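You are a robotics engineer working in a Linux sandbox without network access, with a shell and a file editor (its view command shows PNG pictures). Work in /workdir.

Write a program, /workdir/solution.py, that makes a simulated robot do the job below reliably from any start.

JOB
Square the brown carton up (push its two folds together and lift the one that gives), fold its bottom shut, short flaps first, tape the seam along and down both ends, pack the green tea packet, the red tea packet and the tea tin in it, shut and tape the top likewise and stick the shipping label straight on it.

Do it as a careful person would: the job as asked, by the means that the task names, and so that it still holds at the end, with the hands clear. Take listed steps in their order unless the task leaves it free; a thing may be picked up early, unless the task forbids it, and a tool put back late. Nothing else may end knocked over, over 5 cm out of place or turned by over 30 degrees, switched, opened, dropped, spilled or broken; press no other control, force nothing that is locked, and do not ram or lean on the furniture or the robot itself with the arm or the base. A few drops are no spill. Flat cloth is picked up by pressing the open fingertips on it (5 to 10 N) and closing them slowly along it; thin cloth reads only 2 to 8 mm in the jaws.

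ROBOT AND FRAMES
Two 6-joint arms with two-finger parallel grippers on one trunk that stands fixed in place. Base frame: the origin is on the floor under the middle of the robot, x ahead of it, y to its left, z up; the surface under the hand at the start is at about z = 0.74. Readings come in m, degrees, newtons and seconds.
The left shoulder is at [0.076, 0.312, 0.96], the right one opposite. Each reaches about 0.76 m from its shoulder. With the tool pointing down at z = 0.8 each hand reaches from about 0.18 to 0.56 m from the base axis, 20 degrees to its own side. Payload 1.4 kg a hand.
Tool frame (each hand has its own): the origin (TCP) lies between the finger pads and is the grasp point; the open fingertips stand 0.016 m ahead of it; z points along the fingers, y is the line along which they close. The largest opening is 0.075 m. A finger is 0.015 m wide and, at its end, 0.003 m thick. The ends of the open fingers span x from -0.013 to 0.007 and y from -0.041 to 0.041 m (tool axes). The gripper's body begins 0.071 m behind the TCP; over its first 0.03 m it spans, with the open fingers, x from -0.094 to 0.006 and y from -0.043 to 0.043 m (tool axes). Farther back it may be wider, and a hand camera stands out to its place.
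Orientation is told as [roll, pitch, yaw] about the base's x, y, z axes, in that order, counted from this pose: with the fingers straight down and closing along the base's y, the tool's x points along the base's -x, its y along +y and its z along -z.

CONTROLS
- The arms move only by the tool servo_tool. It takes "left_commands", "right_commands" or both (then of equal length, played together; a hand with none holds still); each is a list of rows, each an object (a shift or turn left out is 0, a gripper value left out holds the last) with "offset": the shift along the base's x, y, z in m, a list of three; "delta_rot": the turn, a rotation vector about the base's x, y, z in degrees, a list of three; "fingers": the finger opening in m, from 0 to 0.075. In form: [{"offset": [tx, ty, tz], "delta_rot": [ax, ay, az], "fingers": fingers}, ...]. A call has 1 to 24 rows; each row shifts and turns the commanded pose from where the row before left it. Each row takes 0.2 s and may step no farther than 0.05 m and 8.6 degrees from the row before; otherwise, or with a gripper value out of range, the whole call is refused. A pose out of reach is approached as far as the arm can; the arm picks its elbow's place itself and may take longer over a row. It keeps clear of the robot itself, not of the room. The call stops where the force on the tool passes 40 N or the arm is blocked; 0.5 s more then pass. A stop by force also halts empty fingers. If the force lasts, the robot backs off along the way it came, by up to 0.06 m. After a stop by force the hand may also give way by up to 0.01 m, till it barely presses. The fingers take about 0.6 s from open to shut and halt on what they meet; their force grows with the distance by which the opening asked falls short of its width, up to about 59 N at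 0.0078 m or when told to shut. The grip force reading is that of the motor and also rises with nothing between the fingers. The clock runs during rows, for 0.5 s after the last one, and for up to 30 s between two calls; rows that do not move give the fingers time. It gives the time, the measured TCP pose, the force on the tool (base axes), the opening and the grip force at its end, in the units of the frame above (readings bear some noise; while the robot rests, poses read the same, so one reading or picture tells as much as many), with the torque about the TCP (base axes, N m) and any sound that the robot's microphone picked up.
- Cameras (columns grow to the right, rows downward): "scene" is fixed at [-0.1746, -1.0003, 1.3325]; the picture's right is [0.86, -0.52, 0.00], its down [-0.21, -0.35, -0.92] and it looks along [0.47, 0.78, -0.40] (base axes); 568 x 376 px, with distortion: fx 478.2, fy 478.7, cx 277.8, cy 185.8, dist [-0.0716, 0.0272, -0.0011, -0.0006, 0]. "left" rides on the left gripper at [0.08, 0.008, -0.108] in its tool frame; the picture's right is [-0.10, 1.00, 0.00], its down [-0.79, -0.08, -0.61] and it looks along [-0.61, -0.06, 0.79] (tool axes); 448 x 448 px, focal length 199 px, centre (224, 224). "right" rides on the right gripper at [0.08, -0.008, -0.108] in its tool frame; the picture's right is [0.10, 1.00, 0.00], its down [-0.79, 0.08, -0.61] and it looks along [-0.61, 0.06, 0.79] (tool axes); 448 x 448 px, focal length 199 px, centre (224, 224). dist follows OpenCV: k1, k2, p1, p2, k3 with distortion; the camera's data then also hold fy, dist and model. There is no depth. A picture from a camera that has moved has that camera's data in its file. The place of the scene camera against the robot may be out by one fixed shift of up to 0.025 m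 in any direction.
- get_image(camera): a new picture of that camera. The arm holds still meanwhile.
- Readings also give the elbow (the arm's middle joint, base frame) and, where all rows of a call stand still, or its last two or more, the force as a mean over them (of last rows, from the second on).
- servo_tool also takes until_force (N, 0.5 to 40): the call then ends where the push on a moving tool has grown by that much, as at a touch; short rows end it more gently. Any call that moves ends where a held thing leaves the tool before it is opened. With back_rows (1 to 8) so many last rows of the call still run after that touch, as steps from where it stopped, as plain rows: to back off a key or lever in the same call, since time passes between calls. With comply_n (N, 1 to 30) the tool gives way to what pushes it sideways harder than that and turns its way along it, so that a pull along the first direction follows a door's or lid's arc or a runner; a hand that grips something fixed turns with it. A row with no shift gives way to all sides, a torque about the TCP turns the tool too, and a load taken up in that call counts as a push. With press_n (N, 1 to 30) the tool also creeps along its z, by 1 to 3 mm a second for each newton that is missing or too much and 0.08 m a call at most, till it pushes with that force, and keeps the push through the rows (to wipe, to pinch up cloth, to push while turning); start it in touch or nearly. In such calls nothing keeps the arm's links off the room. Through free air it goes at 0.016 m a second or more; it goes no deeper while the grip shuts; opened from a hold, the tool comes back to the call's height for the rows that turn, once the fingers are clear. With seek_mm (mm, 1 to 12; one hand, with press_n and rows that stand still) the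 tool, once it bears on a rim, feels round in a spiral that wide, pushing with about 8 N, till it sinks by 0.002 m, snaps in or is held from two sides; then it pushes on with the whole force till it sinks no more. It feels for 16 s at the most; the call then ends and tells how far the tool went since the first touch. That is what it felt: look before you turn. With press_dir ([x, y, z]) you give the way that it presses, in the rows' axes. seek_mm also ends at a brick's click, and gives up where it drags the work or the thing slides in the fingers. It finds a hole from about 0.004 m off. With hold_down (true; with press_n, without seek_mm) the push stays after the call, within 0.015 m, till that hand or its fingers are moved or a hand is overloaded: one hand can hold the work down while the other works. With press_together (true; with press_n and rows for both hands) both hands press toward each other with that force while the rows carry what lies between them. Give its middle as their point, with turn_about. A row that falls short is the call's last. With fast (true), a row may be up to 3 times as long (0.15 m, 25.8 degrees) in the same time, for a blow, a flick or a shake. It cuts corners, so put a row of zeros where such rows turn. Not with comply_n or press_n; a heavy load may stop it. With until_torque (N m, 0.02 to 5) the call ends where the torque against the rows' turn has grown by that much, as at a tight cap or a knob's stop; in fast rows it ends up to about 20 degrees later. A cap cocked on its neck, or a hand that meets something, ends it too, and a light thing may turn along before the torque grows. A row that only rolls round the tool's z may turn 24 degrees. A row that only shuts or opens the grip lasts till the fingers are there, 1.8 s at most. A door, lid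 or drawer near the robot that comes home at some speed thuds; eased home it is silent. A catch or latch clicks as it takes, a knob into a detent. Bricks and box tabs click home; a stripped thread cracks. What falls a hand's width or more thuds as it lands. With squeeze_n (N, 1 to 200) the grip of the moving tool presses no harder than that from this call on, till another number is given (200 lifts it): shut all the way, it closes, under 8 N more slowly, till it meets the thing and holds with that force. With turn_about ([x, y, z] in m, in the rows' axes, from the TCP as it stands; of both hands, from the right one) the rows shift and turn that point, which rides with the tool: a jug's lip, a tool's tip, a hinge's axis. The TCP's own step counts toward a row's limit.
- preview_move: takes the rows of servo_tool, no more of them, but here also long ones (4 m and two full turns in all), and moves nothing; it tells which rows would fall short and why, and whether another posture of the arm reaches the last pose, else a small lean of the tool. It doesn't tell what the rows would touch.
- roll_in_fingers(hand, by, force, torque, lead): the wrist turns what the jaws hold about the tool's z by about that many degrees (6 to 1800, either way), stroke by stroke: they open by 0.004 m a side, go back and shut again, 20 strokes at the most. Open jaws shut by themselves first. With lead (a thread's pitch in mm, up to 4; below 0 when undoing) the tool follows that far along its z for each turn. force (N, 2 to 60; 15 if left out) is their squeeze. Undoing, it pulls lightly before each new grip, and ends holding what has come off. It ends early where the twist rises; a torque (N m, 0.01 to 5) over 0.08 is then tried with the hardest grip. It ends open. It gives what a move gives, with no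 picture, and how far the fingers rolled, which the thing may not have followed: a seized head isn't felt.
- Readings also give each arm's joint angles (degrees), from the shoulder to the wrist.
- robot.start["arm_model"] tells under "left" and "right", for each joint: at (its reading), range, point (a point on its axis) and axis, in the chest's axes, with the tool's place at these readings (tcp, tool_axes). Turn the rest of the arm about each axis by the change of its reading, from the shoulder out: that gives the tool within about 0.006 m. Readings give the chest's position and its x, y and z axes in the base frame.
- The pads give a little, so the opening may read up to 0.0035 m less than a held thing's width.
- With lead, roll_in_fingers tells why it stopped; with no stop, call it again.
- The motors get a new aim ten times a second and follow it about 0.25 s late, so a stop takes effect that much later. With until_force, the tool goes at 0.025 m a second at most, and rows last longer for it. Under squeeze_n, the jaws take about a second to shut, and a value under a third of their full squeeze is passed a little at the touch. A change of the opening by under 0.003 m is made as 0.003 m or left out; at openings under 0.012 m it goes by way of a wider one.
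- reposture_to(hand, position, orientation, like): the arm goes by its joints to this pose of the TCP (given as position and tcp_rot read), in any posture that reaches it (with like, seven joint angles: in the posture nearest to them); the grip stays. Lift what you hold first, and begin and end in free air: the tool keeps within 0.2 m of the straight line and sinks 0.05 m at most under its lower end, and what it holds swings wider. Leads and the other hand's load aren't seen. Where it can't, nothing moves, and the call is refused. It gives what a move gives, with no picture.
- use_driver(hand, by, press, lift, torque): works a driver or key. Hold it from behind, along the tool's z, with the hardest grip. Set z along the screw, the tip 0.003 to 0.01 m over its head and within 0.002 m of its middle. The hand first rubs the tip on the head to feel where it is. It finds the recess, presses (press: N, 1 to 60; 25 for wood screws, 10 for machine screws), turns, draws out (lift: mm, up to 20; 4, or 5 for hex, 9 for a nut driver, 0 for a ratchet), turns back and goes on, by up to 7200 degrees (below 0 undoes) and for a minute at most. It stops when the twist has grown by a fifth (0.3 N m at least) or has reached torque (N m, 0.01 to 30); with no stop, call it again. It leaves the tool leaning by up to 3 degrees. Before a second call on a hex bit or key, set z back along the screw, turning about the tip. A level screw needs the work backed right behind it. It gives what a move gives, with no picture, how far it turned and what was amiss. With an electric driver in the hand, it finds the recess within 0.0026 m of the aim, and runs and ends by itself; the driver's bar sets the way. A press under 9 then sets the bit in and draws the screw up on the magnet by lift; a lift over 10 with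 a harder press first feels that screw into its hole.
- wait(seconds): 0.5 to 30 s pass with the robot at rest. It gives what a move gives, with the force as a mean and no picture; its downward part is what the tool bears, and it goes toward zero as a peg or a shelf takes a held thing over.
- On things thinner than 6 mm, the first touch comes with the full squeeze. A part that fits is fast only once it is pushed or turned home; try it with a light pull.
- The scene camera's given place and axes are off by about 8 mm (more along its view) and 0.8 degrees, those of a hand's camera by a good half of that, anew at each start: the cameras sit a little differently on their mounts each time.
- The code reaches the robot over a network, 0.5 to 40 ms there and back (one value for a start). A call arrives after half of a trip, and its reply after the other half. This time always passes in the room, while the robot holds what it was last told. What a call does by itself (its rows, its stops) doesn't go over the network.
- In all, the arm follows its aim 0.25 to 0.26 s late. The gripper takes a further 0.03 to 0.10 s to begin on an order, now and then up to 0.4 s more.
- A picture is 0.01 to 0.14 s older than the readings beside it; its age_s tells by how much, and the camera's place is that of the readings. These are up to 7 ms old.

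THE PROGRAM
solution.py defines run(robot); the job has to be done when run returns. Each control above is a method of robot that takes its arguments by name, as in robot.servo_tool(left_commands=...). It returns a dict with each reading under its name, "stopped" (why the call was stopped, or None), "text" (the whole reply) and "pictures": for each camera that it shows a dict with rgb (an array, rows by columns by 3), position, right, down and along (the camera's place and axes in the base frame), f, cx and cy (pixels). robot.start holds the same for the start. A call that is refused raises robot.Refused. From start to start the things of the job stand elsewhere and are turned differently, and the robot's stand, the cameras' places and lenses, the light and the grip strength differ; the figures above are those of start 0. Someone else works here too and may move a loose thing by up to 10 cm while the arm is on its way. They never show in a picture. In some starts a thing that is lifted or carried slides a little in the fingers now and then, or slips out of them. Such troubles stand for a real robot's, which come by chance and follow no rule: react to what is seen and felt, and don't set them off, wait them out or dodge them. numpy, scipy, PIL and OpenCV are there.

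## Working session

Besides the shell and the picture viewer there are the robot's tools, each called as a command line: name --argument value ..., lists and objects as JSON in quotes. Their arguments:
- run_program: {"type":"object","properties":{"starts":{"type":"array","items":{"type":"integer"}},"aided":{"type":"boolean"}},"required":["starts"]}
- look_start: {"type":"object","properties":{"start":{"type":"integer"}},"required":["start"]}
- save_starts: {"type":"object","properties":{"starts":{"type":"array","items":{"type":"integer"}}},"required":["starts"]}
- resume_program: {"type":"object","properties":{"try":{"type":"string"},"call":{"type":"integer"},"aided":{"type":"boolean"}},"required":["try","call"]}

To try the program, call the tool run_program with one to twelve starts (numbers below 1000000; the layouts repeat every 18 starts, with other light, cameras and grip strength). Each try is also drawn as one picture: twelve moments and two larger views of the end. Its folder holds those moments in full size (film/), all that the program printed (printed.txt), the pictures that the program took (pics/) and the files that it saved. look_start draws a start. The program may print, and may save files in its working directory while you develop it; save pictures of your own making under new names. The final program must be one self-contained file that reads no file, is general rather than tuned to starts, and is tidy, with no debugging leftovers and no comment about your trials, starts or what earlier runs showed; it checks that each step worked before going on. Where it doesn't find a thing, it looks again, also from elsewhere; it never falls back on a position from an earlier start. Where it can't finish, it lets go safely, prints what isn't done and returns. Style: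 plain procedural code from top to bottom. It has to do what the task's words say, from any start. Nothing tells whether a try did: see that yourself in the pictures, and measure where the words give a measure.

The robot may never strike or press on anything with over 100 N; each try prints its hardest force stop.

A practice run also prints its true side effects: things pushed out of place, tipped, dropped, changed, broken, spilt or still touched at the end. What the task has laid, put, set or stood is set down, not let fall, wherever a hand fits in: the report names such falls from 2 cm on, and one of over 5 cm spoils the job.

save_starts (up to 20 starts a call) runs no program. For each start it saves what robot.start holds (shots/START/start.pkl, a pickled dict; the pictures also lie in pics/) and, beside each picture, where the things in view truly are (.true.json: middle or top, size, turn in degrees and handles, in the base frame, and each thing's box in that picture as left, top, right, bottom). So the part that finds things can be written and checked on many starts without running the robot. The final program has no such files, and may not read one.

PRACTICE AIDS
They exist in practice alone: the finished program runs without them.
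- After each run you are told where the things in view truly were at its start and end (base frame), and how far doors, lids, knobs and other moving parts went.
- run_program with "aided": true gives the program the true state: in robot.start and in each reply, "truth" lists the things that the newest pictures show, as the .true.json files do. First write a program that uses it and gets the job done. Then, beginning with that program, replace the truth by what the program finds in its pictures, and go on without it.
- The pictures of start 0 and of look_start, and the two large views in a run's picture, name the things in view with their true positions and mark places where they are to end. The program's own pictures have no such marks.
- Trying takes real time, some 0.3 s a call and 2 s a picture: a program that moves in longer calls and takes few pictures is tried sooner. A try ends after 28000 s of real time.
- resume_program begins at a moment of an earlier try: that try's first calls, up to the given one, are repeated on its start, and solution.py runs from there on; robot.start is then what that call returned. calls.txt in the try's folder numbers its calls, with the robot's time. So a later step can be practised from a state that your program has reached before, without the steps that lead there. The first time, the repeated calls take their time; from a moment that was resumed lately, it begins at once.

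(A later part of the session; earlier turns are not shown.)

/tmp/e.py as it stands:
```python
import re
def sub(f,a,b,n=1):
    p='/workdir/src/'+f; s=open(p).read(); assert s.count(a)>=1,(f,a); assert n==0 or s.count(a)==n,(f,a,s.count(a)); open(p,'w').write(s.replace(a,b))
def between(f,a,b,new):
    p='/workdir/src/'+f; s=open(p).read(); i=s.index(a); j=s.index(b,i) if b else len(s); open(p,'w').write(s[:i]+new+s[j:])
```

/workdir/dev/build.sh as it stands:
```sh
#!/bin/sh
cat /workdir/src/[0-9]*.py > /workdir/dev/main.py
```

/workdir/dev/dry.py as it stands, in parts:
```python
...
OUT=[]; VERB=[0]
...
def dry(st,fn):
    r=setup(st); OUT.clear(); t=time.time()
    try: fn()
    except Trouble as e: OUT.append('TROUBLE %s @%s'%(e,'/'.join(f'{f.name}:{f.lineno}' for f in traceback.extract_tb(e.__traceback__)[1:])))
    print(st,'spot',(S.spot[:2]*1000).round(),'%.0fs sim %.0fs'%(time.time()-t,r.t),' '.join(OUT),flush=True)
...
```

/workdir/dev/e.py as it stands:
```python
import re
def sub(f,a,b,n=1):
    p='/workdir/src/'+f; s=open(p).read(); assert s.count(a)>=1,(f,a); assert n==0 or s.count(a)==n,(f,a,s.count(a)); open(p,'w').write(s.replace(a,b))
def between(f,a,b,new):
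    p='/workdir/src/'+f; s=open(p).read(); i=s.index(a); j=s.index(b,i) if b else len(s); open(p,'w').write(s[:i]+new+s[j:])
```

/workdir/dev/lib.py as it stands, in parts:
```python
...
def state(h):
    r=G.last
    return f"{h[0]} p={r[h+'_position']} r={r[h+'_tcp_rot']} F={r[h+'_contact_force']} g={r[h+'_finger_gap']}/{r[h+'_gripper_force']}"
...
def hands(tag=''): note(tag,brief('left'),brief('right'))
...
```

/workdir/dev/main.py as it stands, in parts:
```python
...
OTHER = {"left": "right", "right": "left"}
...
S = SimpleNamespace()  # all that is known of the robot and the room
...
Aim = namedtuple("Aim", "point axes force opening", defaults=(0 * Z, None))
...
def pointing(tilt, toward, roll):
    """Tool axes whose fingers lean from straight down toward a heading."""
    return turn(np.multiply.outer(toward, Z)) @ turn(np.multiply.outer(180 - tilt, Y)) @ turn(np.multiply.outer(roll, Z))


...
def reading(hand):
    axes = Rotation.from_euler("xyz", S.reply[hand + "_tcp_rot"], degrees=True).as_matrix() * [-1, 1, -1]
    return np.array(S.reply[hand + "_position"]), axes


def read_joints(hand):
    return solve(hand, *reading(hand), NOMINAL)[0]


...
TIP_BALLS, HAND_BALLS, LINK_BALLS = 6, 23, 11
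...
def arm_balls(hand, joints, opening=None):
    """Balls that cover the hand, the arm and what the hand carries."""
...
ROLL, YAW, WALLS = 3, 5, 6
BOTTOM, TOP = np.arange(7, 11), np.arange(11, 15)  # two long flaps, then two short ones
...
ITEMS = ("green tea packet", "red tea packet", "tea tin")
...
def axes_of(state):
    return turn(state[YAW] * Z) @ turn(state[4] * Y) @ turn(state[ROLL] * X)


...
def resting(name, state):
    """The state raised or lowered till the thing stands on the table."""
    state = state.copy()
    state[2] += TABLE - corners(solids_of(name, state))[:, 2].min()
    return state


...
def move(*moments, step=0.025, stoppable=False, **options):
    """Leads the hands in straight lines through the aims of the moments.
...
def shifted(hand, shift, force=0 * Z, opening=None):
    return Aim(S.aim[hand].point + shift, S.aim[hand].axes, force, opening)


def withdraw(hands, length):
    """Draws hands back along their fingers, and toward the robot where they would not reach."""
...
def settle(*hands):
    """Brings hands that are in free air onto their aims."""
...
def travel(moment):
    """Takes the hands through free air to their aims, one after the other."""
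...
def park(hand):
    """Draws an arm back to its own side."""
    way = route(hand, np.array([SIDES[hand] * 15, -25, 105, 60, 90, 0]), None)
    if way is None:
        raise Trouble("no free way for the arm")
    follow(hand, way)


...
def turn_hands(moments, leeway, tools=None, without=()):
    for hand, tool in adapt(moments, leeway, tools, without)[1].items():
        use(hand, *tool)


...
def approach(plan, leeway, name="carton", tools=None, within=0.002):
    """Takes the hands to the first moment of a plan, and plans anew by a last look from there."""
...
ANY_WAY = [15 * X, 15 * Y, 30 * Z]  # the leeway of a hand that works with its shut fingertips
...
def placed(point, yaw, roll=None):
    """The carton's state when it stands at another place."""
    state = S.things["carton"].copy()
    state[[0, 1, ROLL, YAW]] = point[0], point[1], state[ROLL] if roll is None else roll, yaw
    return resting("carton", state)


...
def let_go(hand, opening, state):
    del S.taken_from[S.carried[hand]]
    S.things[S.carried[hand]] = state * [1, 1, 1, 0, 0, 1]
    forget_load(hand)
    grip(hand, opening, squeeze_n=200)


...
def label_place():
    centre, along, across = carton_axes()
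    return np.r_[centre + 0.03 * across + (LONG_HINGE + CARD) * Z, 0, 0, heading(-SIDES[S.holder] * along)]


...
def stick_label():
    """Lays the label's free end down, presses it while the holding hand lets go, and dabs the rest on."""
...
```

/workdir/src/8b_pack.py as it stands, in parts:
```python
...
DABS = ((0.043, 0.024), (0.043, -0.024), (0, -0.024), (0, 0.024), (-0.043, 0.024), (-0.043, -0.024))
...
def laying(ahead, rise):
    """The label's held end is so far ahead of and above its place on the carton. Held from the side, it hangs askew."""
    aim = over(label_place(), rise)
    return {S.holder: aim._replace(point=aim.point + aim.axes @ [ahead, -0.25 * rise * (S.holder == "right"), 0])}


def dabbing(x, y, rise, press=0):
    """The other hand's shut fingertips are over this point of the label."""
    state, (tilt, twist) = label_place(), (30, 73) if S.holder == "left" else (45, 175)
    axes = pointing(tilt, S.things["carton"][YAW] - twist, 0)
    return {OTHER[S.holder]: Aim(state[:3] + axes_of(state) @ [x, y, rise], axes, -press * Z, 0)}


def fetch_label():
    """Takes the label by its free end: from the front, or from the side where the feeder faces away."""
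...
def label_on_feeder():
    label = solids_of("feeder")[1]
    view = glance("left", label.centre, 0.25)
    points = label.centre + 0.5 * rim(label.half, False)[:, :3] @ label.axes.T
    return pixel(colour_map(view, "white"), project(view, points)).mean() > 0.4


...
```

View /workdir/pics/a.png

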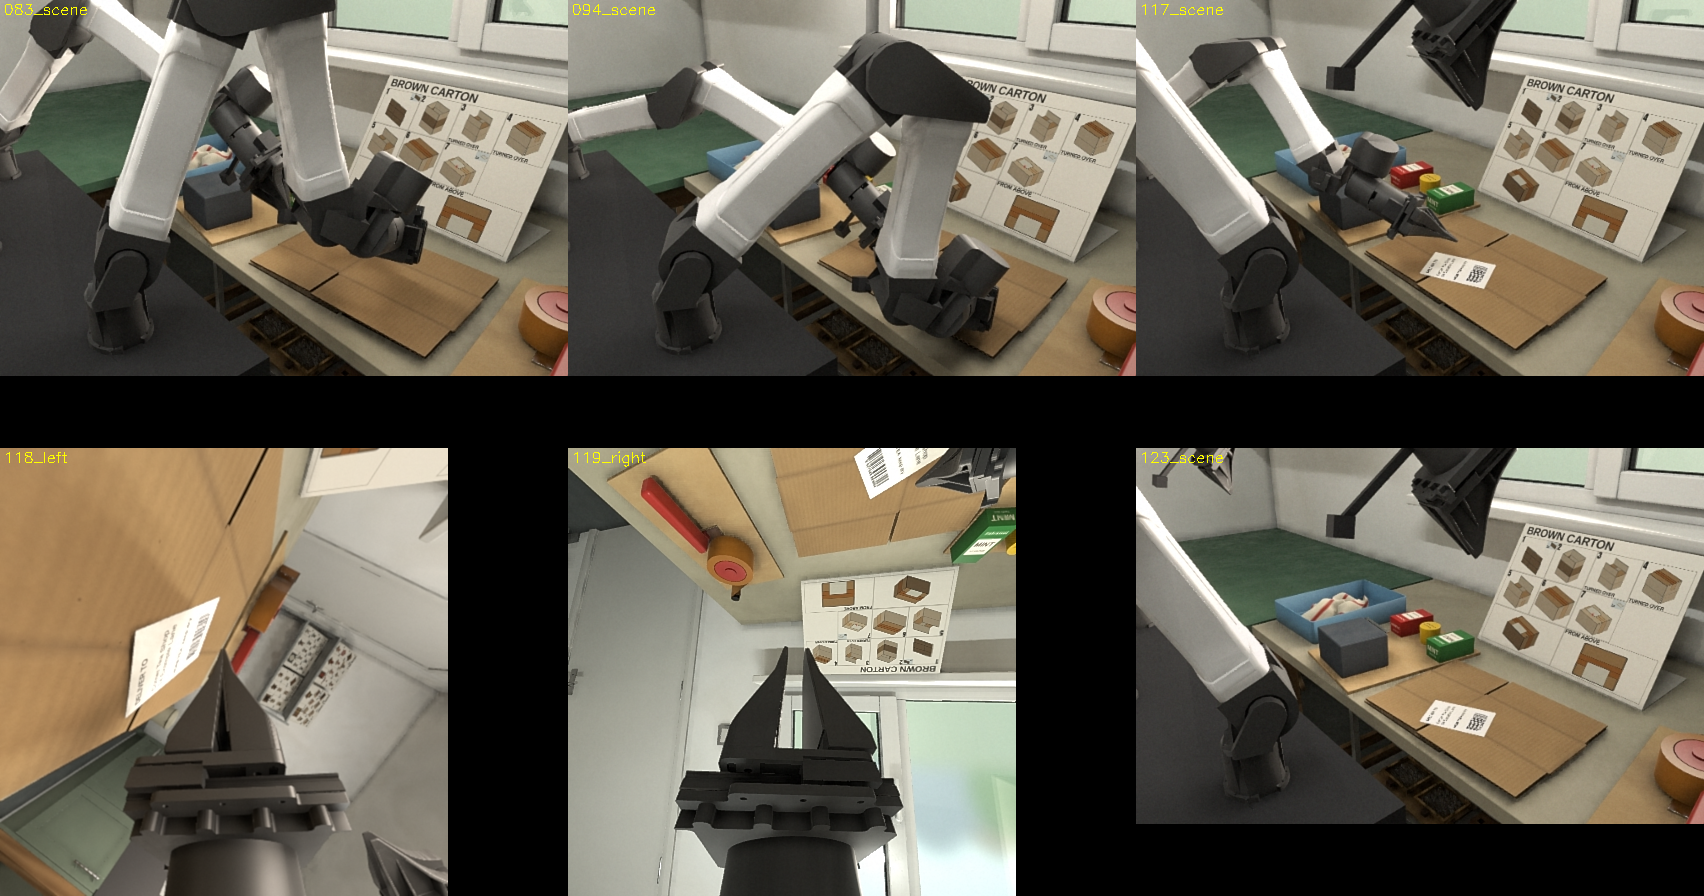

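```bash
cd /workdir; cat dev/d2.py; cat dev/all.sh dev/f.sh; grep -n "ANY_WAY =" src/*.py; grep -n "def arm_balls" -A32 src/*.py
```

```text
import sys; sys.path.insert(0,'/workdir/dev')
from dry import *
import os
A,B=map(int,os.environ.get('K','1,99').split(','))
def f():
    if A>2: S.things['carton'][WALLS]=90; S.things['carton']=placed(S.spot if A<8 else S.packing_spot,90 if A<8 else 100,90 if A==3 else 180 if A<8 else 360)
    if A>4: S.things['carton'][BOTTOM[2:]]=88
    if A>5: S.things['carton'][BOTTOM[:2]]=53 if A==6 else 90
    if A==7: S.things['carton'][YAW]=122
    if A>10:
        for n in ITEMS: S.things[n][:2]=S.spot[:2]
    if A>11: S.things['carton'][TOP[2:]]=88
    if A>12: S.things['carton'][TOP[:2]]=53 if A==13 else 90
    if A>13: S.things["carton"][YAW]=122; S.things["carton"][:2]=S.taping_spot[:2]
    if os.environ.get('RETRY'): S.things['carton'][BOTTOM[:2]]=53,35
    S.things['carton']=resting('carton',S.things['carton'])
    for k,(n,s) in enumerate(STEPS):
        if A<=k<=B: OUT.append('#%d'%k); s()
for st in map(int,sys.argv[1:]): dry(st,f)
#!/bin/sh
sh /workdir/dev/build.sh; (python $1 0 1 2 3 4 5 6 7 16 > /tmp/o1 2>&1 &  python $1 8 9 10 11 12 13 14 15 17 > /tmp/o2 2>&1; wait); cat /tmp/o1 /tmp/o2 | cut -c1-${2:-260}
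sed 's/#[0-9]* \(#\)/\1/g; s/#[0-9]* \(#\)/\1/g;s/#[0-9]* \(#\)/\1/g; s/#[0-9]* \(#\)/\1/g; s/ [0-9]*s sim [0-9]*s//; s/ #[0-9]*$//'
src/6_square.py:3:ANY_WAY = [15 * X, 15 * Y, 30 * Z]  # the leeway of a hand that works with its shut fingertips
src/1_base.py:201:def arm_balls(hand, joints, opening=None):
src/1_base.py-202-    """Balls that cover the hand, the arm and what the hand carries."""
src/1_base.py-203-    points, tcp, axes = arm(hand, joints)
src/1_base.py-204-    local = np.vstack([hand_balls(S.opening[hand] if opening is None else opening), [0, 0, 0, 0.035], S.load[hand]])
src/1_base.py-205-    centres = [tcp[..., None, :] + local[:, :3] @ np.swapaxes(axes, -1, -2)]
src/1_base.py-206-    centres[0][..., HAND_BALLS - 1, :] = points[-1] - 0.066 * swing(axes[..., 0], -axes[..., 1], joints[..., 5:])
src/1_base.py-207-    radii = list(local[:, 3])
src/1_base.py-208-    for start, end, count, radius in zip(points, points[1:], (4, 5, 2), (0.045, 0.042, 0.04)):
src/1_base.py-209-        share = np.linspace(0, 1, count + 1)[1:, None]
src/1_base.py-210-        centres.append(start[..., None, :] + share * (end - start)[..., None, :])
src/1_base.py-211-        radii += [radius] * count
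src/1_base.py-212-    centres = np.concatenate(centres, -2)
src/1_base.py-213-    return np.concatenate([centres, np.broadcast_to(radii, centres.shape[:-1])[..., None]], -1)
src/1_base.py-214-
src/1_base.py-215-
src/1_base.py-216-def arms_gap(first, second):
src/1_base.py-217-    """The gap between two arms' balls. The robot keeps a gripper's body farther off the other arm and its elbow."""
src/1_base.py-218-    gap = ball_gap(first, second)
src/1_base.py-219-    for body, links in ((first[..., 14:16, :], second), (second[..., 14:16, :], first)):
src/1_base.py-220-        gap = np.minimum(gap, np.minimum(ball_gap(body, links[..., -LINK_BALLS:, :]) - 0.075, ball_gap(body, links[..., -8:-7, :]) - 0.11))
src/1_base.py-221-    return gap
src/1_base.py-222-
src/1_base.py-223-
```

```bash
cd /workdir; cat dev/dry.py; cat > dev/d4.py <<'EOF'
import sys; sys.path.insert(0,'/workdir/dev')
from dry import *
import dry as D
import main as M
def f():
    S.things['carton'][WALLS]=90; S.things['carton']=placed(S.packing_spot,100,360)
    S.things['carton'][BOTTOM]=90; S.things['carton'][TOP]=90
    for n in ITEMS: del S.things[n]
    S.things["carton"][YAW]=122; S.things["carton"][:2]=S.taping_spot[:2]
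    S.things['carton']=resting('carton',S.things['carton'])
    w=M.withdraw
    def ww(hands,l):
        h=hands[0]; ax=reading(h)[1]
        b=arm_balls(h,read_joints(h))
        OUT.append('%s tilt %.0f low %.0f'%(h,np.degrees(np.arccos(-ax[2,2])),1000*(b[TIP_BALLS:HAND_BALLS,2]-b[TIP_BALLS:HAND_BALLS,3]).min()-1000*label_place()[2]))
        w(hands,l)
    M.withdraw=ww
    try: stick_label()
    finally: M.withdraw=w
for st in map(int,sys.argv[1:]): dry(st,f)
EOF
sh dev/all.sh dev/d4.py 200
```

```text
"""dry run: dry.py first last layouts..."""
import sys,time,copy,traceback; sys.path.insert(0,'/workdir/dev')
from fake import *
L=pickle.load(open('/workdir/dev/layouts_old.pkl','rb'))
OUT=[]; VERB=[0]
def setup(st):
    vars(S).clear(); r=Fake(st); begin(r); D=copy.deepcopy(L[st])
    for k in('things','calibration','information'): setattr(S,k,D[k])
    g=S.things['tape gun']; g[:3]+=axes_of(g)@[0.228,-0.036,0]; g[2]=GUN_HEIGHT; lay_out(); S.attempt=0
    for h in SIDES:
        q=np.array([SIDES[h]*15,-25,105,60,90,0.]); r.P[h]=list(arm(h,q,NOMINAL)[1:])
    S.reply=r.rep()
    for h in SIDES: resume_from_reading(h)
    return r
def who(): return '/'.join(f.name for f in traceback.extract_stack() if f.filename.endswith('main.py') and f.name not in('play','move','approach','follow','travel','do','turn_hands'))
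def look2(name,guesses=(),flaps=(),within=0):
    S.views=[]
    if len(guesses)==1: S.things[name]=guesses[0].copy()
    return True
M.look=look2
_hold=M.hold
def hold2(hand,name,*a):
    S.robot.w[hand]=GRIPPED[name]; return _hold(hand,name,*a)
M.hold=hold2
M.loaded=lambda h,j,f:j
_adapt=M.adapt
def adapt2(*a,**k):
    r=_adapt(*a,**k)
    if who().split('/')[-1]!='adapt' and (r[0]>3 or VERB[0]): OUT.append('%s:c%.0f'%(who().split('/')[-1],r[0]))
    return r
M.adapt=adapt2
_play=M.play
def play2(paths,openings,**o):
    for h,p in paths.items():
        p=np.array(p); b=arm_balls(h,p); sp=np.minimum(p-LOWEST,HIGHEST-p).min()
        n=HAND_BALLS
        gap=clearance(np.concatenate([b[:,TIP_BALLS:n],b[:,-11:]],1),room(['carton'])).min()
        ob=arm_balls(OTHER[h],np.array(paths.get(OTHER[h],[read_joints(OTHER[h])])))
        g2=arms_gap(b,ob).min()
        if (sp<1 or gap<0.001 or g2<0.001) and not (OUT and OUT[-1].startswith('%s:%s['%(who().split('/')[-1],h[0]))): OUT.append('%s:%s[sp%.0f room%.0f arm%.0f]'%(who().split('/')[-1],h[0],sp,gap*1000,g2*1000))
    return _play(paths,openings,**o)
M.play=play2
_sw=M.set_within_reach
def sw2(name):
    _sw(name); OUT.append('RELAY%s'%(S.things[name][[0,1,5]]*[1000,1000,1]).round())
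M.set_within_reach=sw2
def dry(st,fn):
    r=setup(st); OUT.clear(); t=time.time()
    try: fn()
    except Trouble as e: OUT.append('TROUBLE %s @%s'%(e,'/'.join(f'{f.name}:{f.lineno}' for f in traceback.extract_tb(e.__traceback__)[1:])))
    print(st,'spot',(S.spot[:2]*1000).round(),'%.0fs sim %.0fs'%(time.time()-t,r.t),' '.join(OUT),flush=True)
def explain(moments,tools):
    out=[]
    for k,m in enumerate(moments):
        cs=solids_of('carton',m.get('carton')); balls={}
        for h in SIDES:
            if h in m and h in tools:
                p,f=tools[h]; ax=m[h].axes@f.T; j,sp=solve(h,m[h].point-ax@p,ax)
                op=[mm[h].opening for mm in moments[:k+1] if h in mm and mm[h].opening is not None]
                b=balls[h]=arm_balls(h,j,op[-1] if op else None); n=HAND_BALLS; o=[]
                if sp<5: o.append('sp%.0f(j%d)'%(sp,np.argmin(np.minimum(j-LOWEST,HIGHEST-j))))
                names={**{n_:solids_of(n_) for n_ in S.things if n_!='carton' and n_ not in S.carried.values()},'carton':cs,'room':room(list(S.things))}
                for nm,so in names.items():
                    g=clearance(b[TIP_BALLS:n],so); g2=clearance(b[-11:],so).min()-0.01
                    if g.min()<0.004: o.append('%s%.0f(b%d)'%(nm[:6],g.min()*1000,g.argmin()+TIP_BALLS))
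                    if g2<0.004: o.append('arm-%s%.0f'%(nm[:6],g2*1000))
                if len(balls)==2 and arms_gap(*balls.values())<0.003: o.append("hands%.0f"%(1000*arms_gap(*balls.values())))
                if o: out.append('%d%s:%s'%(k,h[0],','.join(o)))
    return ' '.join(out)
def adapt3(moments,*a,**k):
    r=_adapt(moments,*a,**k)
    if (r[0]>3 or VERB[0]) and 'turn_hands' in [f.name for f in traceback.extract_stack()]: OUT.append('%s:c%.0f{%s}'%(who().split('/')[-1],r[0],explain(moments,r[1]) if r[0]>6 else ''))
    return r
M.adapt=adapt3
0 spot [420. -96.] 0s sim 67s right tilt 30 low 57
1 spot [ 420. -197.] 1s sim 67s right tilt 30 low 57
2 spot [420. -93.] 0s sim 67s right tilt 29 low 57
3 spot [ 420. -186.] 1s sim 68s right tilt 29 low 58
4 spot [ 480. -297.] 1s sim 68s right tilt 28 low 58
5 spot [ 420. -103.] 0s sim 66s right tilt 28 low 57
6 spot [ 420. -246.] 1s sim 70s right tilt 32 low 58
7 spot [ 370. -141.] 1s sim 69s right tilt 31 low 58
16 spot [414. -97.] 1s sim 68s right tilt 32 low 57
8 spot [ 420. -103.] 0s sim 66s right tilt 32 low 57
9 spot [ 425. -229.] 1s sim 65s left tilt 48 low 5
10 spot [ 412. -166.] 1s sim 67s right tilt 34 low 58
11 spot [ 424. -148.] 0s sim 66s right tilt 32 low 57
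12 spot [ 420. -195.] 1s sim 69s right tilt 31 low 58
13 spot [ 382. -191.] 1s sim 68s right tilt 30 low 58
14 spot [ 439. -161.] 0s sim 67s right tilt 30 low 57
15 spot [ 420. -143.] 1s sim 67s right tilt 31 low 57
17 spot [ 419. -111.] 1s sim 67s right tilt 29 low 57
```

```bash
cd /workdir; grep -n "def hand_balls" -A22 src/1_base.py; grep -n "def pointing" -A8 src/*.py; sed -i "s/        w(hands,l)/        k=TIP_BALLS+(b[TIP_BALLS:HAND_BALLS,2]-b[TIP_BALLS:HAND_BALLS,3]).argmin(); OUT.append('ball %d clr %.0f %s'%(k,1000*clearance(b[TIP_BALLS:HAND_BALLS],solids_of('carton')).min(),ax.round(2))); w(hands,l)/" dev/d4.py; python dev/d4.py 9 0
```

```text
191:def hand_balls(opening):
192-    finger = [(-0.002, 0.002, 0.010, 0.006), (-0.006, 0.003, -0.003, 0.010), (-0.013, 0.005, -0.022, 0.014),
193-              (-0.004, 0.009, -0.052, 0.015), (-0.035, 0.009, -0.055, 0.015)]
194-    balls = [(x, side * (opening / 2 + y), z, radius) for x, y, z, radius in finger for side in (-1, 1)]
195-    balls += [(x, y, -0.087, 0.02) for x in (-0.075, -0.044, -0.013) for y in (-0.025, 0.025)]
196-    balls += [(-0.044, 0, z, 0.035) for z in (-0.12, -0.155, -0.19)]
197-    balls += [(x, 0, -0.115, radius) for x, radius in ((0.015, 0.012), (0.05, 0.012), (0.086, 0.019))]
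198-    return np.array(balls)
199-
200-
201-def arm_balls(hand, joints, opening=None):
202-    """Balls that cover the hand, the arm and what the hand carries."""
203-    points, tcp, axes = arm(hand, joints)
204-    local = np.vstack([hand_balls(S.opening[hand] if opening is None else opening), [0, 0, 0, 0.035], S.load[hand]])
205-    centres = [tcp[..., None, :] + local[:, :3] @ np.swapaxes(axes, -1, -2)]
206-    centres[0][..., HAND_BALLS - 1, :] = points[-1] - 0.066 * swing(axes[..., 0], -axes[..., 1], joints[..., 5:])
207-    radii = list(local[:, 3])
208-    for start, end, count, radius in zip(points, points[1:], (4, 5, 2), (0.045, 0.042, 0.04)):
209-        share = np.linspace(0, 1, count + 1)[1:, None]
210-        centres.append(start[..., None, :] + share * (end - start)[..., None, :])
211-        radii += [radius] * count
212-    centres = np.concatenate(centres, -2)
213-    return np.concatenate([centres, np.broadcast_to(radii, centres.shape[:-1])[..., None]], -1)
src/1_base.py:69:def pointing(tilt, toward, roll):
src/1_base.py-70-    """Tool axes whose fingers lean from straight down toward a heading."""
src/1_base.py-71-    return turn(np.multiply.outer(toward, Z)) @ turn(np.multiply.outer(180 - tilt, Y)) @ turn(np.multiply.outer(roll, Z))
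src/1_base.py-72-
src/1_base.py-73-
src/1_base.py-74-def leaning(along, sideways, ahead, twist):
src/1_base.py-75-    """Tool axes that point down and close along a direction, then lean toward it, lean ahead and twist."""
src/1_base.py-76-    return turn((heading(along) - 90 + twist) * Z) @ turn((180 - ahead) * Y) @ turn(-sideways * X)
src/1_base.py-77-
9 spot [ 425. -229.] 1s sim 65s left tilt 48 low 5 ball 21 clr 11 [[-0.41  0.79  0.46]
 [ 0.53  0.62 -0.58]
 [-0.74  0.01 -0.67]]
0 spot [420. -96.] 0s sim 67s right tilt 30 low 57 ball 6 clr 59 [[-0.48 -0.81  0.34]
 [-0.72  0.58  0.37]
 [-0.5  -0.07 -0.86]]
```

```bash
cd /workdir; cat src/6_square.py
```

```text
# ---------------------------------------------------------------- squaring the carton up

ANY_WAY = [15 * X, 15 * Y, 30 * Z]  # the leeway of a hand that works with its shut fingertips
SET = 0.62  # the share of a bend that a fold keeps


def carton_axes():
    along = swing(X, Y, S.things["carton"][YAW])
    return S.things["carton"][:3].copy(), along, np.cross(along, Z)


def placed(point, yaw, roll=None):
    """The carton's state when it stands at another place."""
    state = S.things["carton"].copy()
    state[[0, 1, ROLL, YAW]] = point[0], point[1], state[ROLL] if roll is None else roll, yaw
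    return resting("carton", state)


def lying(walls, slide=0):
    """The state of the carton on its side at another angle of the walls, its lowest wall slid along."""
    state, along = S.things["carton"].copy(), carton_axes()[1]
    state[:3] += WIDTH / 2 * (swing(-along, Z, walls) - swing(-along, Z, state[WALLS])) + slide * along
    state[WALLS] = walls
    return resting("carton", state)


def drag_flat(goal):
    """Slides the flat carton under the fingertips of both hands to a place, square to the robot."""
    def pressing(state, rise, force):
        along = swing(X, Y, state[YAW])
        return {hand: Aim(np.r_[state[:2], TABLE + 0.012 + rise] + side * 0.08 * along, leaning(along, -side * 20, 12, side * 15), force, 0)
                for hand, side in SIDES.items()} | dict(carton=state)

    def plan():
        start, end = S.things["carton"].copy(), placed(goal, 90)
        return [pressing(start, 0.07, 0 * Z), pressing(start, 0.01, 0 * Z), pressing(start, 0, -5 * Z),
                pressing(end, 0, 2 * unit(end - start)[:3] * [1, 1, 0] - 5 * Z), pressing(end, 0, -4 * Z), pressing(end, 0.06, 0 * Z)]

    _, near, down, slide, rest, away = approach(plan, dict.fromkeys(SIDES, ANY_WAY))
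    move(near)
    settle(*SIDES)
    move(down, slide, step=0.01)
    trim(SIDES, 0.8, Z)
    move(rest)
    move(away)


def stopping(walls, push, slide=0, lift=0):
    """The left fingertips stop the carton at its left fold. Also gives its right fold and the push there."""
    state, along = lying(walls, slide), carton_axes()[1]
    half = WIDTH / 2 * swing(-along, Z, walls) - LENGTH / 2 * along
    foot = (state[:3] - half + 0.003 * along) * [1, 1, 0] + (TABLE + 0.002 + lift) * Z
    force = push * unit(half) if lift else 0.7 * push * (unit(half) @ along) * along - 5 * Z
    left = Aim(foot, leaning(along, np.interp(walls, [82, 87], [-26, -42]), 8, 20), force, 0)
    return dict(left=left, carton=state), state[:3] + half + lift / 2 * Z, -push * unit(half)


def push_at(walls):
    return np.interp(walls, [10, 15, 22, 30, 45, 60, 82], [24, 19, 15, 13, 11, 9, 7])


def squeezing(walls, push, drop):
    """The shut right fingertips reach below the right fold and push it toward the left one."""
    (moment, fold, force), along = stopping(walls, push), carton_axes()[1]
    lean, drop = walls / 3, drop + 0.0001 * walls
    tip = fold - drop * Z + (drop * np.tan(np.radians(lean - 8)) - 0.003 - CARD * walls / 90) * along
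    return dict(moment, right=Aim(tip, leaning(along, lean, 8, -15), force, 0))


def cradling(walls, push, slide=0, lift=0):
    """The right fold lies in the open right jaws: one finger is beside it, the other on the upper wall."""
    (moment, fold, force), along = stopping(walls, push, slide, lift), carton_axes()[1]
    axes = leaning(along, 18, 10, -8)
    drop = 0.07 * axes[2, 1] - CARD
    tip = fold - drop * Z + (drop * np.tan(np.radians(min(18, 90 - walls))) - CARD) * along
    return dict(moment, right=Aim(tip + 0.035 * axes[:, 1], axes, force, 0.07))


def beside_folds(moment):
    """The moments in which the hands come down beside the two folds."""
    left, right, along = moment["left"], moment["right"], carton_axes()[1]
    return [dict(left=Aim(left.point + 0.005 * along + rise * Z, left.axes, down * Z, 0),
                 right=right._replace(point=right.point - 0.012 * along - rise * right.axes[:, 2] + 0.004 * Z * (right.opening > 0)))
            for rise, down in ((0.07, 0), (0.014, 0), (0, -6))]


def come_down(plan, leeway):
    """Sets the hands beside the folds. The carton will slide up to the left one, so it is noted there."""
    _, near, down, *_ = approach(plan, leeway)
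    move(near)
    settle(*SIDES)
    move(down, step=0.005)
    trim(["right"])
    along = carton_axes()[1]
    S.things["carton"][:3] += along * (0.005 + (where("left")[0] - down["left"].point) @ along)
    return plan()[3:]


def break_open():
    """Pushes the two folds together and lifts the right one, so that the carton stays a little open."""
    walls = S.things["carton"][WALLS] if S.things["carton"][WALLS] > 5 else 2
    drop = min(WIDTH * np.sin(np.radians(walls)) + 0.001, 0.015)
    stages = [(2 + push / 7, push) for push in (4, 10, 16, 21, 26, 27)] if walls == 2 else [(walls, 4), (walls, 10)]
    stages += [(angle, push_at(angle)) for angle in (10, 15, 22, 30, 45, 60, 72, 82) if angle > walls]
    for moment in come_down(lambda: beside_folds(squeezing(walls, 0, drop)) + [squeezing(*stage, drop) for stage in stages],
                            {"left": [6 * X, 12 * Y, 15 * Z], "right": [20 * Y, 30 * Z]}):
        move(moment, step=0.01, stoppable=True)
        reached, along = moment["carton"][WALLS], carton_axes()[1]
        if abs((where("right")[0] - moment["right"].point) @ along) > 0.035:
            break
        trim(["right"], 0.7, along if reached < 25 else swing(-along, Z, reached))
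    move(*[dict(right=squeezing(angle, 0, 0.02)["right"], carton=lying(angle)) for angle in (70, 55, 40, 25, 15) if angle < reached],
         dict(right=squeezing(min(reached, 15), -3, drop)["right"], carton=lying(min(reached, 15))), step=0.015)
    move(dict(left=shifted("left", 0.008 * Y + 0.004 * Z), right=shifted("right", -0.025 * Y)))
    withdraw(SIDES, 0.07)


def crease():
    """Raises the walls beyond square and holds them there, so that they spring back to square."""
    def raise_walls(moments, lifted=False):
        for moment in moments:
            move(moment, step=0.012)
            trim(["right"], 0.7, swing(-along, Z, moment["carton"][WALLS]))
            if lifted:
                trim(["left"], 0.8, along)

    def bearing_down(angle, press):
        moment = cradling(angle, 0)
        return dict(right=moment["right"]._replace(force=along - press * Z), carton=moment["carton"])

    walls = S.things["carton"][WALLS]
    angles = [angle for angle in (22, 30, 45, 60, 72, 82) if angle > walls]
    leeway = {"left": ANY_WAY, "right": [20 * Y]}
    rising = come_down(lambda: beside_folds(cradling(walls, 0)) + [cradling(walls, 3)] + [cradling(angle, push_at(angle)) for angle in angles], leeway)
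    along = carton_axes()[1]
    raise_walls(rising)

    # The left hand has to lean out of the wall's way, so the carton slides off the tea's board first.
    # Where the arm is too short for much of that, the hand pushes higher up, over the tea.
    reach = np.linalg.norm([S.aim["left"].point[0], S.left_end] - FEET["left"][:2])
    gap, lift = (np.interp(reach, [0.54, 0.59], ends) for ends in ([0.11, 0.065], [0.012, 0.025]))
    slide = min(S.left_end - gap - S.aim["left"].point[1], 0)
    sliding = [cradling(82, 6, share * slide, lift) for share in (0, 0, 0.3, 0.6)]
    beyond = [cradling(angle, 6, share * slide, lift) for angle, share in ((84, 0.8), (87, 1), (93, 1), (99, 1))]
    for moments in (sliding, beyond):
        turn_hands(moments, leeway)
        raise_walls(moments, True)

    move(bearing_down(101, 18))
    move(dict(left=shifted("left", 0.01 * along + 0.003 * Z)))
    withdraw(["left"], 0.05)
    park("left")
    peak = np.clip(walls + (93 - walls) / SET, 102, 135)
    move(*[bearing_down(angle, press) for angle, press in zip(np.linspace(101, peak, 4)[1:], (15, 13, 13))], step=0.008)
    wait(50)
    S.bias["right"] *= 0.5
    move(*[bearing_down(angle, 3) for angle in np.linspace(peak, 92, 5)[1:]], step=0.008)
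    move(dict(right=shifted("right", 0.025 * Z - 0.015 * along), carton=lying(90)))
    park("right")
    wait(8)


def look_at_walls():
    look("carton", [lying(angle) for angle in range(2, 125, 8)])


def open_a_little():
    look_at_walls()
    goal = np.array([min(S.spot[0], max(0.42, S.near + 0.045)), S.right_end + 0.023 + (LENGTH + WIDTH) / 2, 0])
    for _ in range(3):
        miss = np.abs(S.things["carton"][[0, 1, YAW]] - [*goal[:2], 90])
        if S.things["carton"][WALLS] > 12 or np.all(miss < [0.025, 0.008, 4]):
            break
        drag_flat(goal)
        look("carton")
    if S.things["carton"][WALLS] < 15:
        break_open()
        look_at_walls()
    if S.things["carton"][WALLS] < 15:
        raise Trouble("the carton stays flat")


def square_up():
    if S.attempt:
        wait(10)
        open_a_little()
    if S.things["carton"][WALLS] < 82:
        crease()
        look_at_walls()
    if not 82 <= S.things["carton"][WALLS] < 105:
        raise Trouble("the carton is not square")
```

```bash
cd /workdir; cat src/5_survey.py
```

```text
# ---------------------------------------------------------------- the first look round

def begin(robot):
    S.robot, S.reply, S.heard, S.mount, S.taped, S.slots = robot, robot.start, "", {}, False, []
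    S.calibration, S.things, S.carried, S.taken_from, S.gun_shift = np.zeros(40), {}, {}, {}, np.zeros(6)
    S.far, S.unknown = 0.56, [box((0.17, -2, 0), (2, 2, TABLE + 0.13))]
    S.tool = {hand: (FINGERTIP, EYE) for hand in SIDES}
    S.load = {hand: np.zeros((0, 4)) for hand in SIDES}
    S.opening, S.push = dict.fromkeys(SIDES, OPEN), dict.fromkeys(SIDES, 0 * Z)
    S.sent, S.joints, S.bias, S.trend, S.aim = {}, {}, {}, {}, {}
    for hand in SIDES:
        resume_from_reading(hand)
        make_view(hand, robot.start["pictures"][hand])


# For each hand: the y of the spot to look at, and the joint angles to look from.
TOUR = {"right": [(-0.55, (-35, -15, 95, 65, 90, 0)), (-0.5, (5, 0, 90, 70, 60, 60)), (-0.3, (-20, -10, 100, 60, 110, -50)),
                  (-0.2, (30, 10, 80, 70, 70, 90)), (-0.1, (15, -15, 100, 55, 100, 0)), (-0.1, (40, 15, 85, 65, 80, -80))],
        "left": [(0.1, (0, -10, 95, 65, 70, 0)), (0.0, (-35, 10, 85, 65, 100, 80)), (0.0, (-15, 15, 80, 70, 70, -70)),
                 (-0.15, (-60, 0, 95, 55, 115, -20)), (-0.2, (-45, 25, 70, 60, 90, 40))]}


def tour():
    views = [snap(camera) for camera in ("scene", *SIDES)]
    for hand, stops in TOUR.items():
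        park(OTHER[hand])
        for y, near in stops:
            views.append(glance(hand, np.array([0.44, y, TABLE]), 0.42, np.array(near)))
            if len(views) == 4:
                views.append(snap("scene"))
    park("left")
    return views + [snap("scene")]


def doubt_of(name, place, twist):
    """How far off a thing that stands on the table may be."""
    doubt = np.zeros(len(S.things[name]))
    doubt[[0, 1, YAW]] = place, place, twist * (name != "tea tin")
    return doubt


def discover(name, views):
    """Looks for a thing where it was found before and all over the table. Gives how well the pictures bear it out."""
    tried = [(search(views, name, 0.012, 6), S.things[name])] if name in S.things else []
    if name == "carton":
        S.things[name] = np.r_[0.47, -0.2, TABLE + 0.006, 90, 0, 90, 2, np.zeros(8)]
    else:
        S.things[name] = np.array([0.47, -0.2, GUN_HEIGHT if name == "tape gun" else BOARD_TOP, 0, 0, 0])
    search(views, name, np.array([0.3, 0.55]), {"carton": 45, "tea tin": 0, "tape gun": 180, "feeder": 180}.get(name, 90))
    score, S.things[name] = max(tried + [(search(views, name, 0.012, 6), S.things[name])], key=lambda pair: pair[0])
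    return score / len(views)


def recognise(views):
    """Finds the things in the pictures and calibrates the arms and the cameras by them."""
    S.calibration, S.information, S.things = np.zeros(40), np.diag(CALIBRATION_DOUBT ** -2), {}
    for view in views:
        place_camera(view)
    for hand in SIDES:
        calibrate_mount(hand, [view for view in views if view.camera == hand])
    unlearned = S.calibration.copy(), S.information.copy()
    scores = {name: discover(name, [view for view in views if view.camera == "scene"]) for name in ("carton", "feeder") + ITEMS}
    S.things = {name: S.things[name] for name in scores if scores[name] >= min(0.8, max(scores.values()) - 0.15)}
    for slack in (0.015, 0.004, 0):
        for view in views:
            align(view, slack)
        S.calibration, S.information = unlearned
        found, _ = fit(views, {name: doubt_of(name, 0.05, 10) for name in S.things}, (6, 5, 4, 3, 3, 2), learn=True)
        if not slack:
            return found
        for view in views:
            view.error = np.zeros(6)
            place_camera(view)
        for name in ("carton", "feeder", "tape gun") + ITEMS:
            discover(name, views)
        for board, name, offset in (("tea board", "feeder", [-0.07, 0, 0]), ("gun board", "tape gun", [-0.14, 0.048, 0])):
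            state = S.things[name]
            S.things[board] = np.r_[(state[:3] + axes_of(state) @ offset)[:2], TABLE, state[3:]]
            search(views, board, 0.045, 12)


def lay_out():
    """Notes the free stretch of the table between the two boards, and the place to work at."""
    tea, gun = corners(solids_of("tea board")), corners(solids_of("gun board"))
    S.near, S.far = min(tea[:, 0].min(), gun[:, 0].min()), max(tea[:, 0].max(), gun[:, 0].max()) + 0.015
    S.right_end, S.left_end = gun[:, 1].max(), tea[:, 1].min()
    S.unknown = [box((S.near - 0.02, tea[:, 1].max() + 0.045, 0), (2, 2, TABLE + 0.065))]
    S.spot = np.array([max(min(0.42, S.far - 0.2), S.near + 0.075), S.left_end - 0.145, 0])
    S.taping_spot = np.minimum(S.spot, [1, max(-0.235, S.right_end + 0.17), 0])
    S.packing_spot = np.minimum(S.spot, [1, max(-0.285 + 0.65 * (S.spot[0] - 0.42), S.left_end - 0.25), 0])


def survey():
    found = recognise(tour())
    if min(found.values()) < 0.37:
        S.calibration, S.things = np.zeros(40), {}
        raise Trouble(f"the {min(found, key=found.get)} was not found")
    lay_out()


# ---------------------------------------------------------------- looking again

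def best_state(views, name, states, parts):
    """The state at which the pictures bear these parts of a thing out best."""
    others, scores = all_solids([name]) + ROBOT_BODY, []
    for state in states:
        solids = solids_of(name, state)
        blockers = others + [solid for k, solid in enumerate(solids) if k not in parts]
        scores.append(sum(evidence(view, features(view, [solids[k] for k in parts], blockers), state[:3], np.zeros((1, 6)), 3)[0]
                          for view in views))
    return states[int(np.argmax(scores))].copy()


def locate(views, name):
    """Finds a thing where it was thought to be, or farther off if it fits clearly better there."""
    before = S.things[name].copy()
    search(views, name, 0.13, 45 * (name != "tea tin"))
    far_score, far_state = search(views, name, 0.01, 4 * (name != "tea tin")), S.things[name]
    S.things[name] = before
    if search(views, name, 0.015, 5 * (name != "tea tin")) < far_score - 0.15:
        S.things[name] = far_state


def refine(views, name, guesses, flaps):
    """Fits a thing to the pictures, the carton with some of its flaps. Gives the share of edges found and the doubt left."""
    doubt, tried = doubt_of(name, 0.01, 3), []
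    for guess in guesses:
        S.things[name] = guess.copy()
        tried.append((search(views, name, np.array([0.05, 0.09]), 15), S.things[name]))
    if tried:
        S.things[name] = max(tried, key=lambda pair: pair[0])[1]
    locate(views, name)
    for flap in flaps:
        states = np.repeat([S.things[name]], 30, 0)
        states[:, flap] = np.linspace(-45, 100, 30)
        S.things[name] = best_state(views, name, states, [3 * ((flap - BOTTOM[0]) % 4) + 1 + (flap >= TOP[0])])
        doubt[flap] = 5
    doubt[2] = 0.002
    if name == "carton":
        doubt[WALLS] = 5
    found, unsure = fit(views, landmarks() | {name: doubt})
    if name == "carton":
        S.things[name] = resting(name, S.things[name])
    return found[name], unsure[name][:2].max()


def skewed(walls, share=0):
    """The carton's state at another angle of its walls. Its long walls take a share of the change."""
    state = S.things["carton"].copy()
    state[YAW] += share * (walls - state[WALLS]) * np.cos(np.radians(state[ROLL]))
    state[WALLS] = walls
    return resting("carton", state)


def measure(views, name, guesses, flaps):
    """Tells how unsure a thing's place stays. An untaped carton that fits badly may have been skewed."""
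    found, unsure = refine(views, name, guesses, flaps)
    if name == "carton" and found < 0.42 and S.things[name][WALLS] > 45 and S.things[name][BOTTOM[0]] < 75:
        found, unsure = refine(views, name, [S.things[name]] + [skewed(walls, 0.6) for walls in range(35, 105, 7)], flaps)
    return unsure if found > 0.3 else np.inf


def landmarks():
    return {name: doubt_of(name, 0.0007, 0.3) for name in S.things if name not in S.carried.values()}


def measure_grip(views, hand):
    """Fits a carried thing to the pictures, and notes how it lies in the fingers."""
    name = S.carried[hand]
    state, (_, tcp, tool) = S.things[name], arm(hand, read_joints(hand))
    shown = [(view, features(view, solids_of(name), all_solids([name]))) for view in views]
    spread = np.array([0.005, 0.002, 0.005, 2, 6, 2]) * np.kron(np.eye(2), tool)

    def score(moves, blur):
        unlikely = (np.linalg.solve(spread, moves.T) ** 2).sum(0)
        return sum(evidence(view, feature, tcp, moves, blur) for view, feature in shown) - 0.01 * unlikely

    slip = anneal(score, np.random.default_rng(0).normal(size=(1500, 6)) @ spread.T, np.array([0.001] * 3 + [0.5] * 3))[0]
    S.things[name] = state_of(tcp + slip[:3] + turn(slip[3:]) @ (state[:3] - tcp), turn(slip[3:]) @ axes_of(state))
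    found, _ = fit(views, landmarks() | {name: np.array([0.004] * 3 + [1.5] * 3)})
    if found[name] > 0.3:
        use(hand, (S.things[name][:3] - tcp) @ tool, tool.T @ axes_of(S.things[name]))
    S.things[name] = state_of(*where(hand))


def look(name, guesses=(), flaps=(), within=0.002):
    """Finds a thing again, if need be from elsewhere. Tells whether it and the hands stayed put."""
    before, points = S.things[name].copy(), corners(solids_of(name))
    wait(0.5)
    S.views = [snap(camera) for camera in ("scene", *SIDES) if camera == "scene" or camera in S.carried or in_field(camera, points)]
    if measure(S.views, name, guesses, flaps) < within:
        for hand in S.carried:
            if S.carried[hand] == "tape gun":
                measure_grip(S.views, hand)
        return np.linalg.norm(S.things[name][:2] - before[:2]) < 0.015 and abs(S.things[name][YAW] - before[YAW]) < 8
    for hand in sorted(set(SIDES) - set(S.carried), key=lambda hand: np.linalg.norm(FEET[hand] - before[:3])):
        S.things[name] = before.copy()
        S.views.append(glance(hand, points.mean(0), 0.35))
        if measure(S.views, name, guesses, flaps) < 1.5 * within:
            return False
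    S.things[name] = before
    raise Trouble(f"the {name} was not found")


def approach(plan, leeway, name="carton", tools=None, within=0.002):
    """Takes the hands to the first moment of a plan, and plans anew by a last look from there."""
    for attempt in range(4):
        moments = plan()
        turn_hands(moments, leeway, tools, [name] if name in GRIPPED else [])
        travel(moments[0])
        if look(name, within=within * (1 + attempt)):
            return plan()
    raise Trouble(f"the {name} does not stay where it is")
```

```bash
cd /workdir; python - <<'EOF'
import sys; sys.path.insert(0,'/workdir/dev')
from e import *
f='8b_pack.py'
between(f,'def dabbing(','def fetch_label','''def dabbing(hand, x, y, rise, press=0):
    """A hand's shut fingertips are over this point of the label."""
    state, (tilt, twist) = label_place(), (30, 73) if hand == "right" else (45, 175)
    axes = pointing(tilt, S.things["carton"][YAW] - twist, 0)
    return {hand: Aim(state[:3] + axes_of(state) @ [x, y, rise], axes, -press * Z, 0)}


''')
between(f,'def stick_label','    if "label" not in S.things','''def lay_label():
    """Lays the label's free end down, and presses it with the other hand while the holding one lets go."""
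    other = OTHER[S.holder]
    approach(lambda: [laying(0.018, 0.11) | dabbing(other, 0.1, 0, 0.1), laying(0, 0.015) | dabbing(other, 0.02, 0, 0)],
             {S.holder: [], other: ANY_WAY})
    move(laying(0.018, 0.085), step=0.01)
    settle(S.holder)
    move(*[laying(*stage) for stage in ((0.018, 0.065), (0.015, 0.05), (0.008, 0.035), (0.003, 0.022), (0, 0.014))], step=0.005)
    move(dabbing(other, 0.025, 0, 0.025))
    settle(other)
    move(dabbing(other, 0.02, 0, 0, 8), step=0.006)
    let_go(S.holder, 0.012, label_place())
    move(laying(-0.048, 0.024), step=0.004)
    move(laying(-0.1, 0.08), step=0.01)
    park(S.holder)
    move(dabbing(other, 0.02, 0, 0.015), step=0.008)


def dab_label():
    """The right hand dabs the label on, from its free end to the one that was held."""
    turn_hands([dabbing("right", x, y, 0) for x, y in DABS], {"right": ANY_WAY})
    if S.holder == "right":
        move(dict(left=shifted("left", 0.04 * Z)), step=0.012)
        park("left")
        travel(dabbing("right", 0.02, 0, 0.05))
        settle("right")
    for x, y in DABS:
        move(dabbing("right", x, y, 0.012))
        move(*[dabbing("right", x, y, *stage) for stage in ((0, 6), (0, 6), (0.012, 0))], step=0.006)
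    withdraw(["right"], 0.1)


def stick_label():
    if not S.carried and (not S.attempt or label_on_feeder()):
        S.things.pop("label", None)
        fetch_label()
    if S.carried:
        lay_label()
        dab_label()
''')
EOF
sh dev/build.sh; python dev/d4.py 9 0 4; K=1,7 sh dev/all.sh dev/d2.py 300 | sh dev/f.sh;  K=11,14 sh dev/all.sh dev/d2.py 300 | sh dev/f.sh
```

```text
9 spot [ 425. -229.] 1s sim 76s right tilt 27 low 58 ball 6 clr 60 [[-0.57 -0.77  0.29]
 [-0.68  0.64  0.35]
 [-0.46 -0.   -0.89]]
0 spot [420. -96.] 0s sim 67s right tilt 30 low 57 ball 6 clr 59 [[-0.48 -0.81  0.34]
 [-0.72  0.58  0.37]
 [-0.5  -0.07 -0.86]]
4 spot [ 480. -297.] 1s sim 68s right tilt 28 low 58 ball 6 clr 59 [[-0.6  -0.76  0.27]
 [-0.66  0.65  0.38]
 [-0.46  0.05 -0.88]]
0 spot [420. -96.] #6 TROUBLE the tape does not run in one piece from the near end @f:18/seal:1878/tape_seam:1841
1 spot [ 420. -197.] #6 TROUBLE the tape does not run in one piece from the near end @f:18/seal:1878/tape_seam:1841
2 spot [420. -93.] #6 TROUBLE the tape does not run in one piece from the near end @f:18/seal:1878/tape_seam:1841
3 spot [ 420. -186.] #6 TROUBLE the tape does not run in one piece from the near end @f:18/seal:1878/tape_seam:1841
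4 spot [ 480. -297.] #1 drag_flat:c13{} #4 fold:c51{10l:carton-8(b7) 15r:sp4(j3)} #5 fold:c6{} #6 carry:c18{} take:c10{4r:tape g-6(b6)} grip:r[sp19 room-4 arm153] TROUBLE the tape does not run in one piece from the near end @f:18/seal:1878/tape_seam:1841
5 spot [ 420. -103.] #1 come_down:c3{} #2 come_down:c5{} #6 TROUBLE the tape does not run in one piece from the near end @f:18/seal:1878/tape_seam:1841
6 spot [ 420. -246.] #6 TROUBLE the tape does not run in one piece from the near end @f:18/seal:1878/tape_seam:1841
7 spot [ 370. -141.] #6 TROUBLE the tape does not run in one piece from the near end @f:18/seal:1878/tape_seam:1841
16 spot [414. -97.] #6 TROUBLE the tape does not run in one piece from the near end @f:18/seal:1878/tape_seam:1841
8 spot [ 420. -103.] #6 TROUBLE the tape does not run in one piece from the near end @f:18/seal:1878/tape_seam:1841
9 spot [ 425. -229.] #6 TROUBLE the tape does not run in one piece from the near end @f:18/seal:1878/tape_seam:1841
10 spot [ 412. -166.] #6 TROUBLE the tape does not run in one piece from the near end @f:18/seal:1878/tape_seam:1841
11 spot [ 424. -148.] #6 TROUBLE the tape does not run in one piece from the near end @f:18/seal:1878/tape_seam:1841
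12 spot [ 420. -195.] #6 TROUBLE the tape does not run in one piece from the near end @f:18/seal:1878/tape_seam:1841
13 spot [ 382. -191.] #6 TROUBLE the tape does not run in one piece from the near end @f:18/seal:1878/tape_seam:1841
14 spot [ 439. -161.] #6 TROUBLE the tape does not run in one piece from the near end @f:18/seal:1878/tape_seam:1841
15 spot [ 420. -143.] #6 TROUBLE the tape does not run in one piece from the near end @f:18/seal:1878/tape_seam:1841
17 spot [ 419. -111.] #6 TROUBLE the tape does not run in one piece from the near end @f:18/seal:1878/tape_seam:1841
0 spot [420. -96.] #13 TROUBLE the tape does not run in one piece from the near end @f:18/seal:1878/tape_seam:1841
1 spot [ 420. -197.] #13 TROUBLE the tape does not run in one piece from the near end @f:18/seal:1878/tape_seam:1841
2 spot [420. -93.] #13 TROUBLE the tape does not run in one piece from the near end @f:18/seal:1878/tape_seam:1841
3 spot [ 420. -186.] #13 TROUBLE the tape does not run in one piece from the near end @f:18/seal:1878/tape_seam:1841
4 spot [ 480. -297.] #11 fold:c21{10l:carton-1(b7)} #13 carry:c9{} take:c10{4r:tape g-6(b6)} grip:r[sp19 room-4 arm139] TROUBLE the tape does not run in one piece from the near end @f:18/seal:1878/tape_seam:1841
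5 spot [ 420. -103.] #13 TROUBLE the tape does not run in one piece from the near end @f:18/seal:1878/tape_seam:1841
6 spot [ 420. -246.] #13 TROUBLE the tape does not run in one piece from the near end @f:18/seal:1878/tape_seam:1841
7 spot [ 370. -141.] #13 carry:c4{} TROUBLE the tape does not run in one piece from the near end @f:18/seal:1878/tape_seam:1841
16 spot [414. -97.] #13 TROUBLE the tape does not run in one piece from the near end @f:18/seal:1878/tape_seam:1841
8 spot [ 420. -103.] #13 TROUBLE the tape does not run in one piece from the near end @f:18/seal:1878/tape_seam:1841
9 spot [ 425. -229.] #13 TROUBLE the tape does not run in one piece from the near end @f:18/seal:1878/tape_seam:1841
10 spot [ 412. -166.] #13 TROUBLE the tape does not run in one piece from the near end @f:18/seal:1878/tape_seam:1841
11 spot [ 424. -148.] #13 TROUBLE the tape does not run in one piece from the near end @f:18/seal:1878/tape_seam:1841
12 spot [ 420. -195.] #13 TROUBLE the tape does not run in one piece from the near end @f:18/seal:1878/tape_seam:1841
13 spot [ 382. -191.] #13 carry:c3{} TROUBLE the tape does not run in one piece from the near end @f:18/seal:1878/tape_seam:1841
14 spot [ 439. -161.] #13 TROUBLE the tape does not run in one piece from the near end @f:18/seal:1878/tape_seam:1841
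15 spot [ 420. -143.] #13 TROUBLE the tape does not run in one piece from the near end @f:18/seal:1878/tape_seam:1841
17 spot [ 419. -111.] #13 TROUBLE the tape does not run in one piece from the near end @f:18/seal:1878/tape_seam:1841
```

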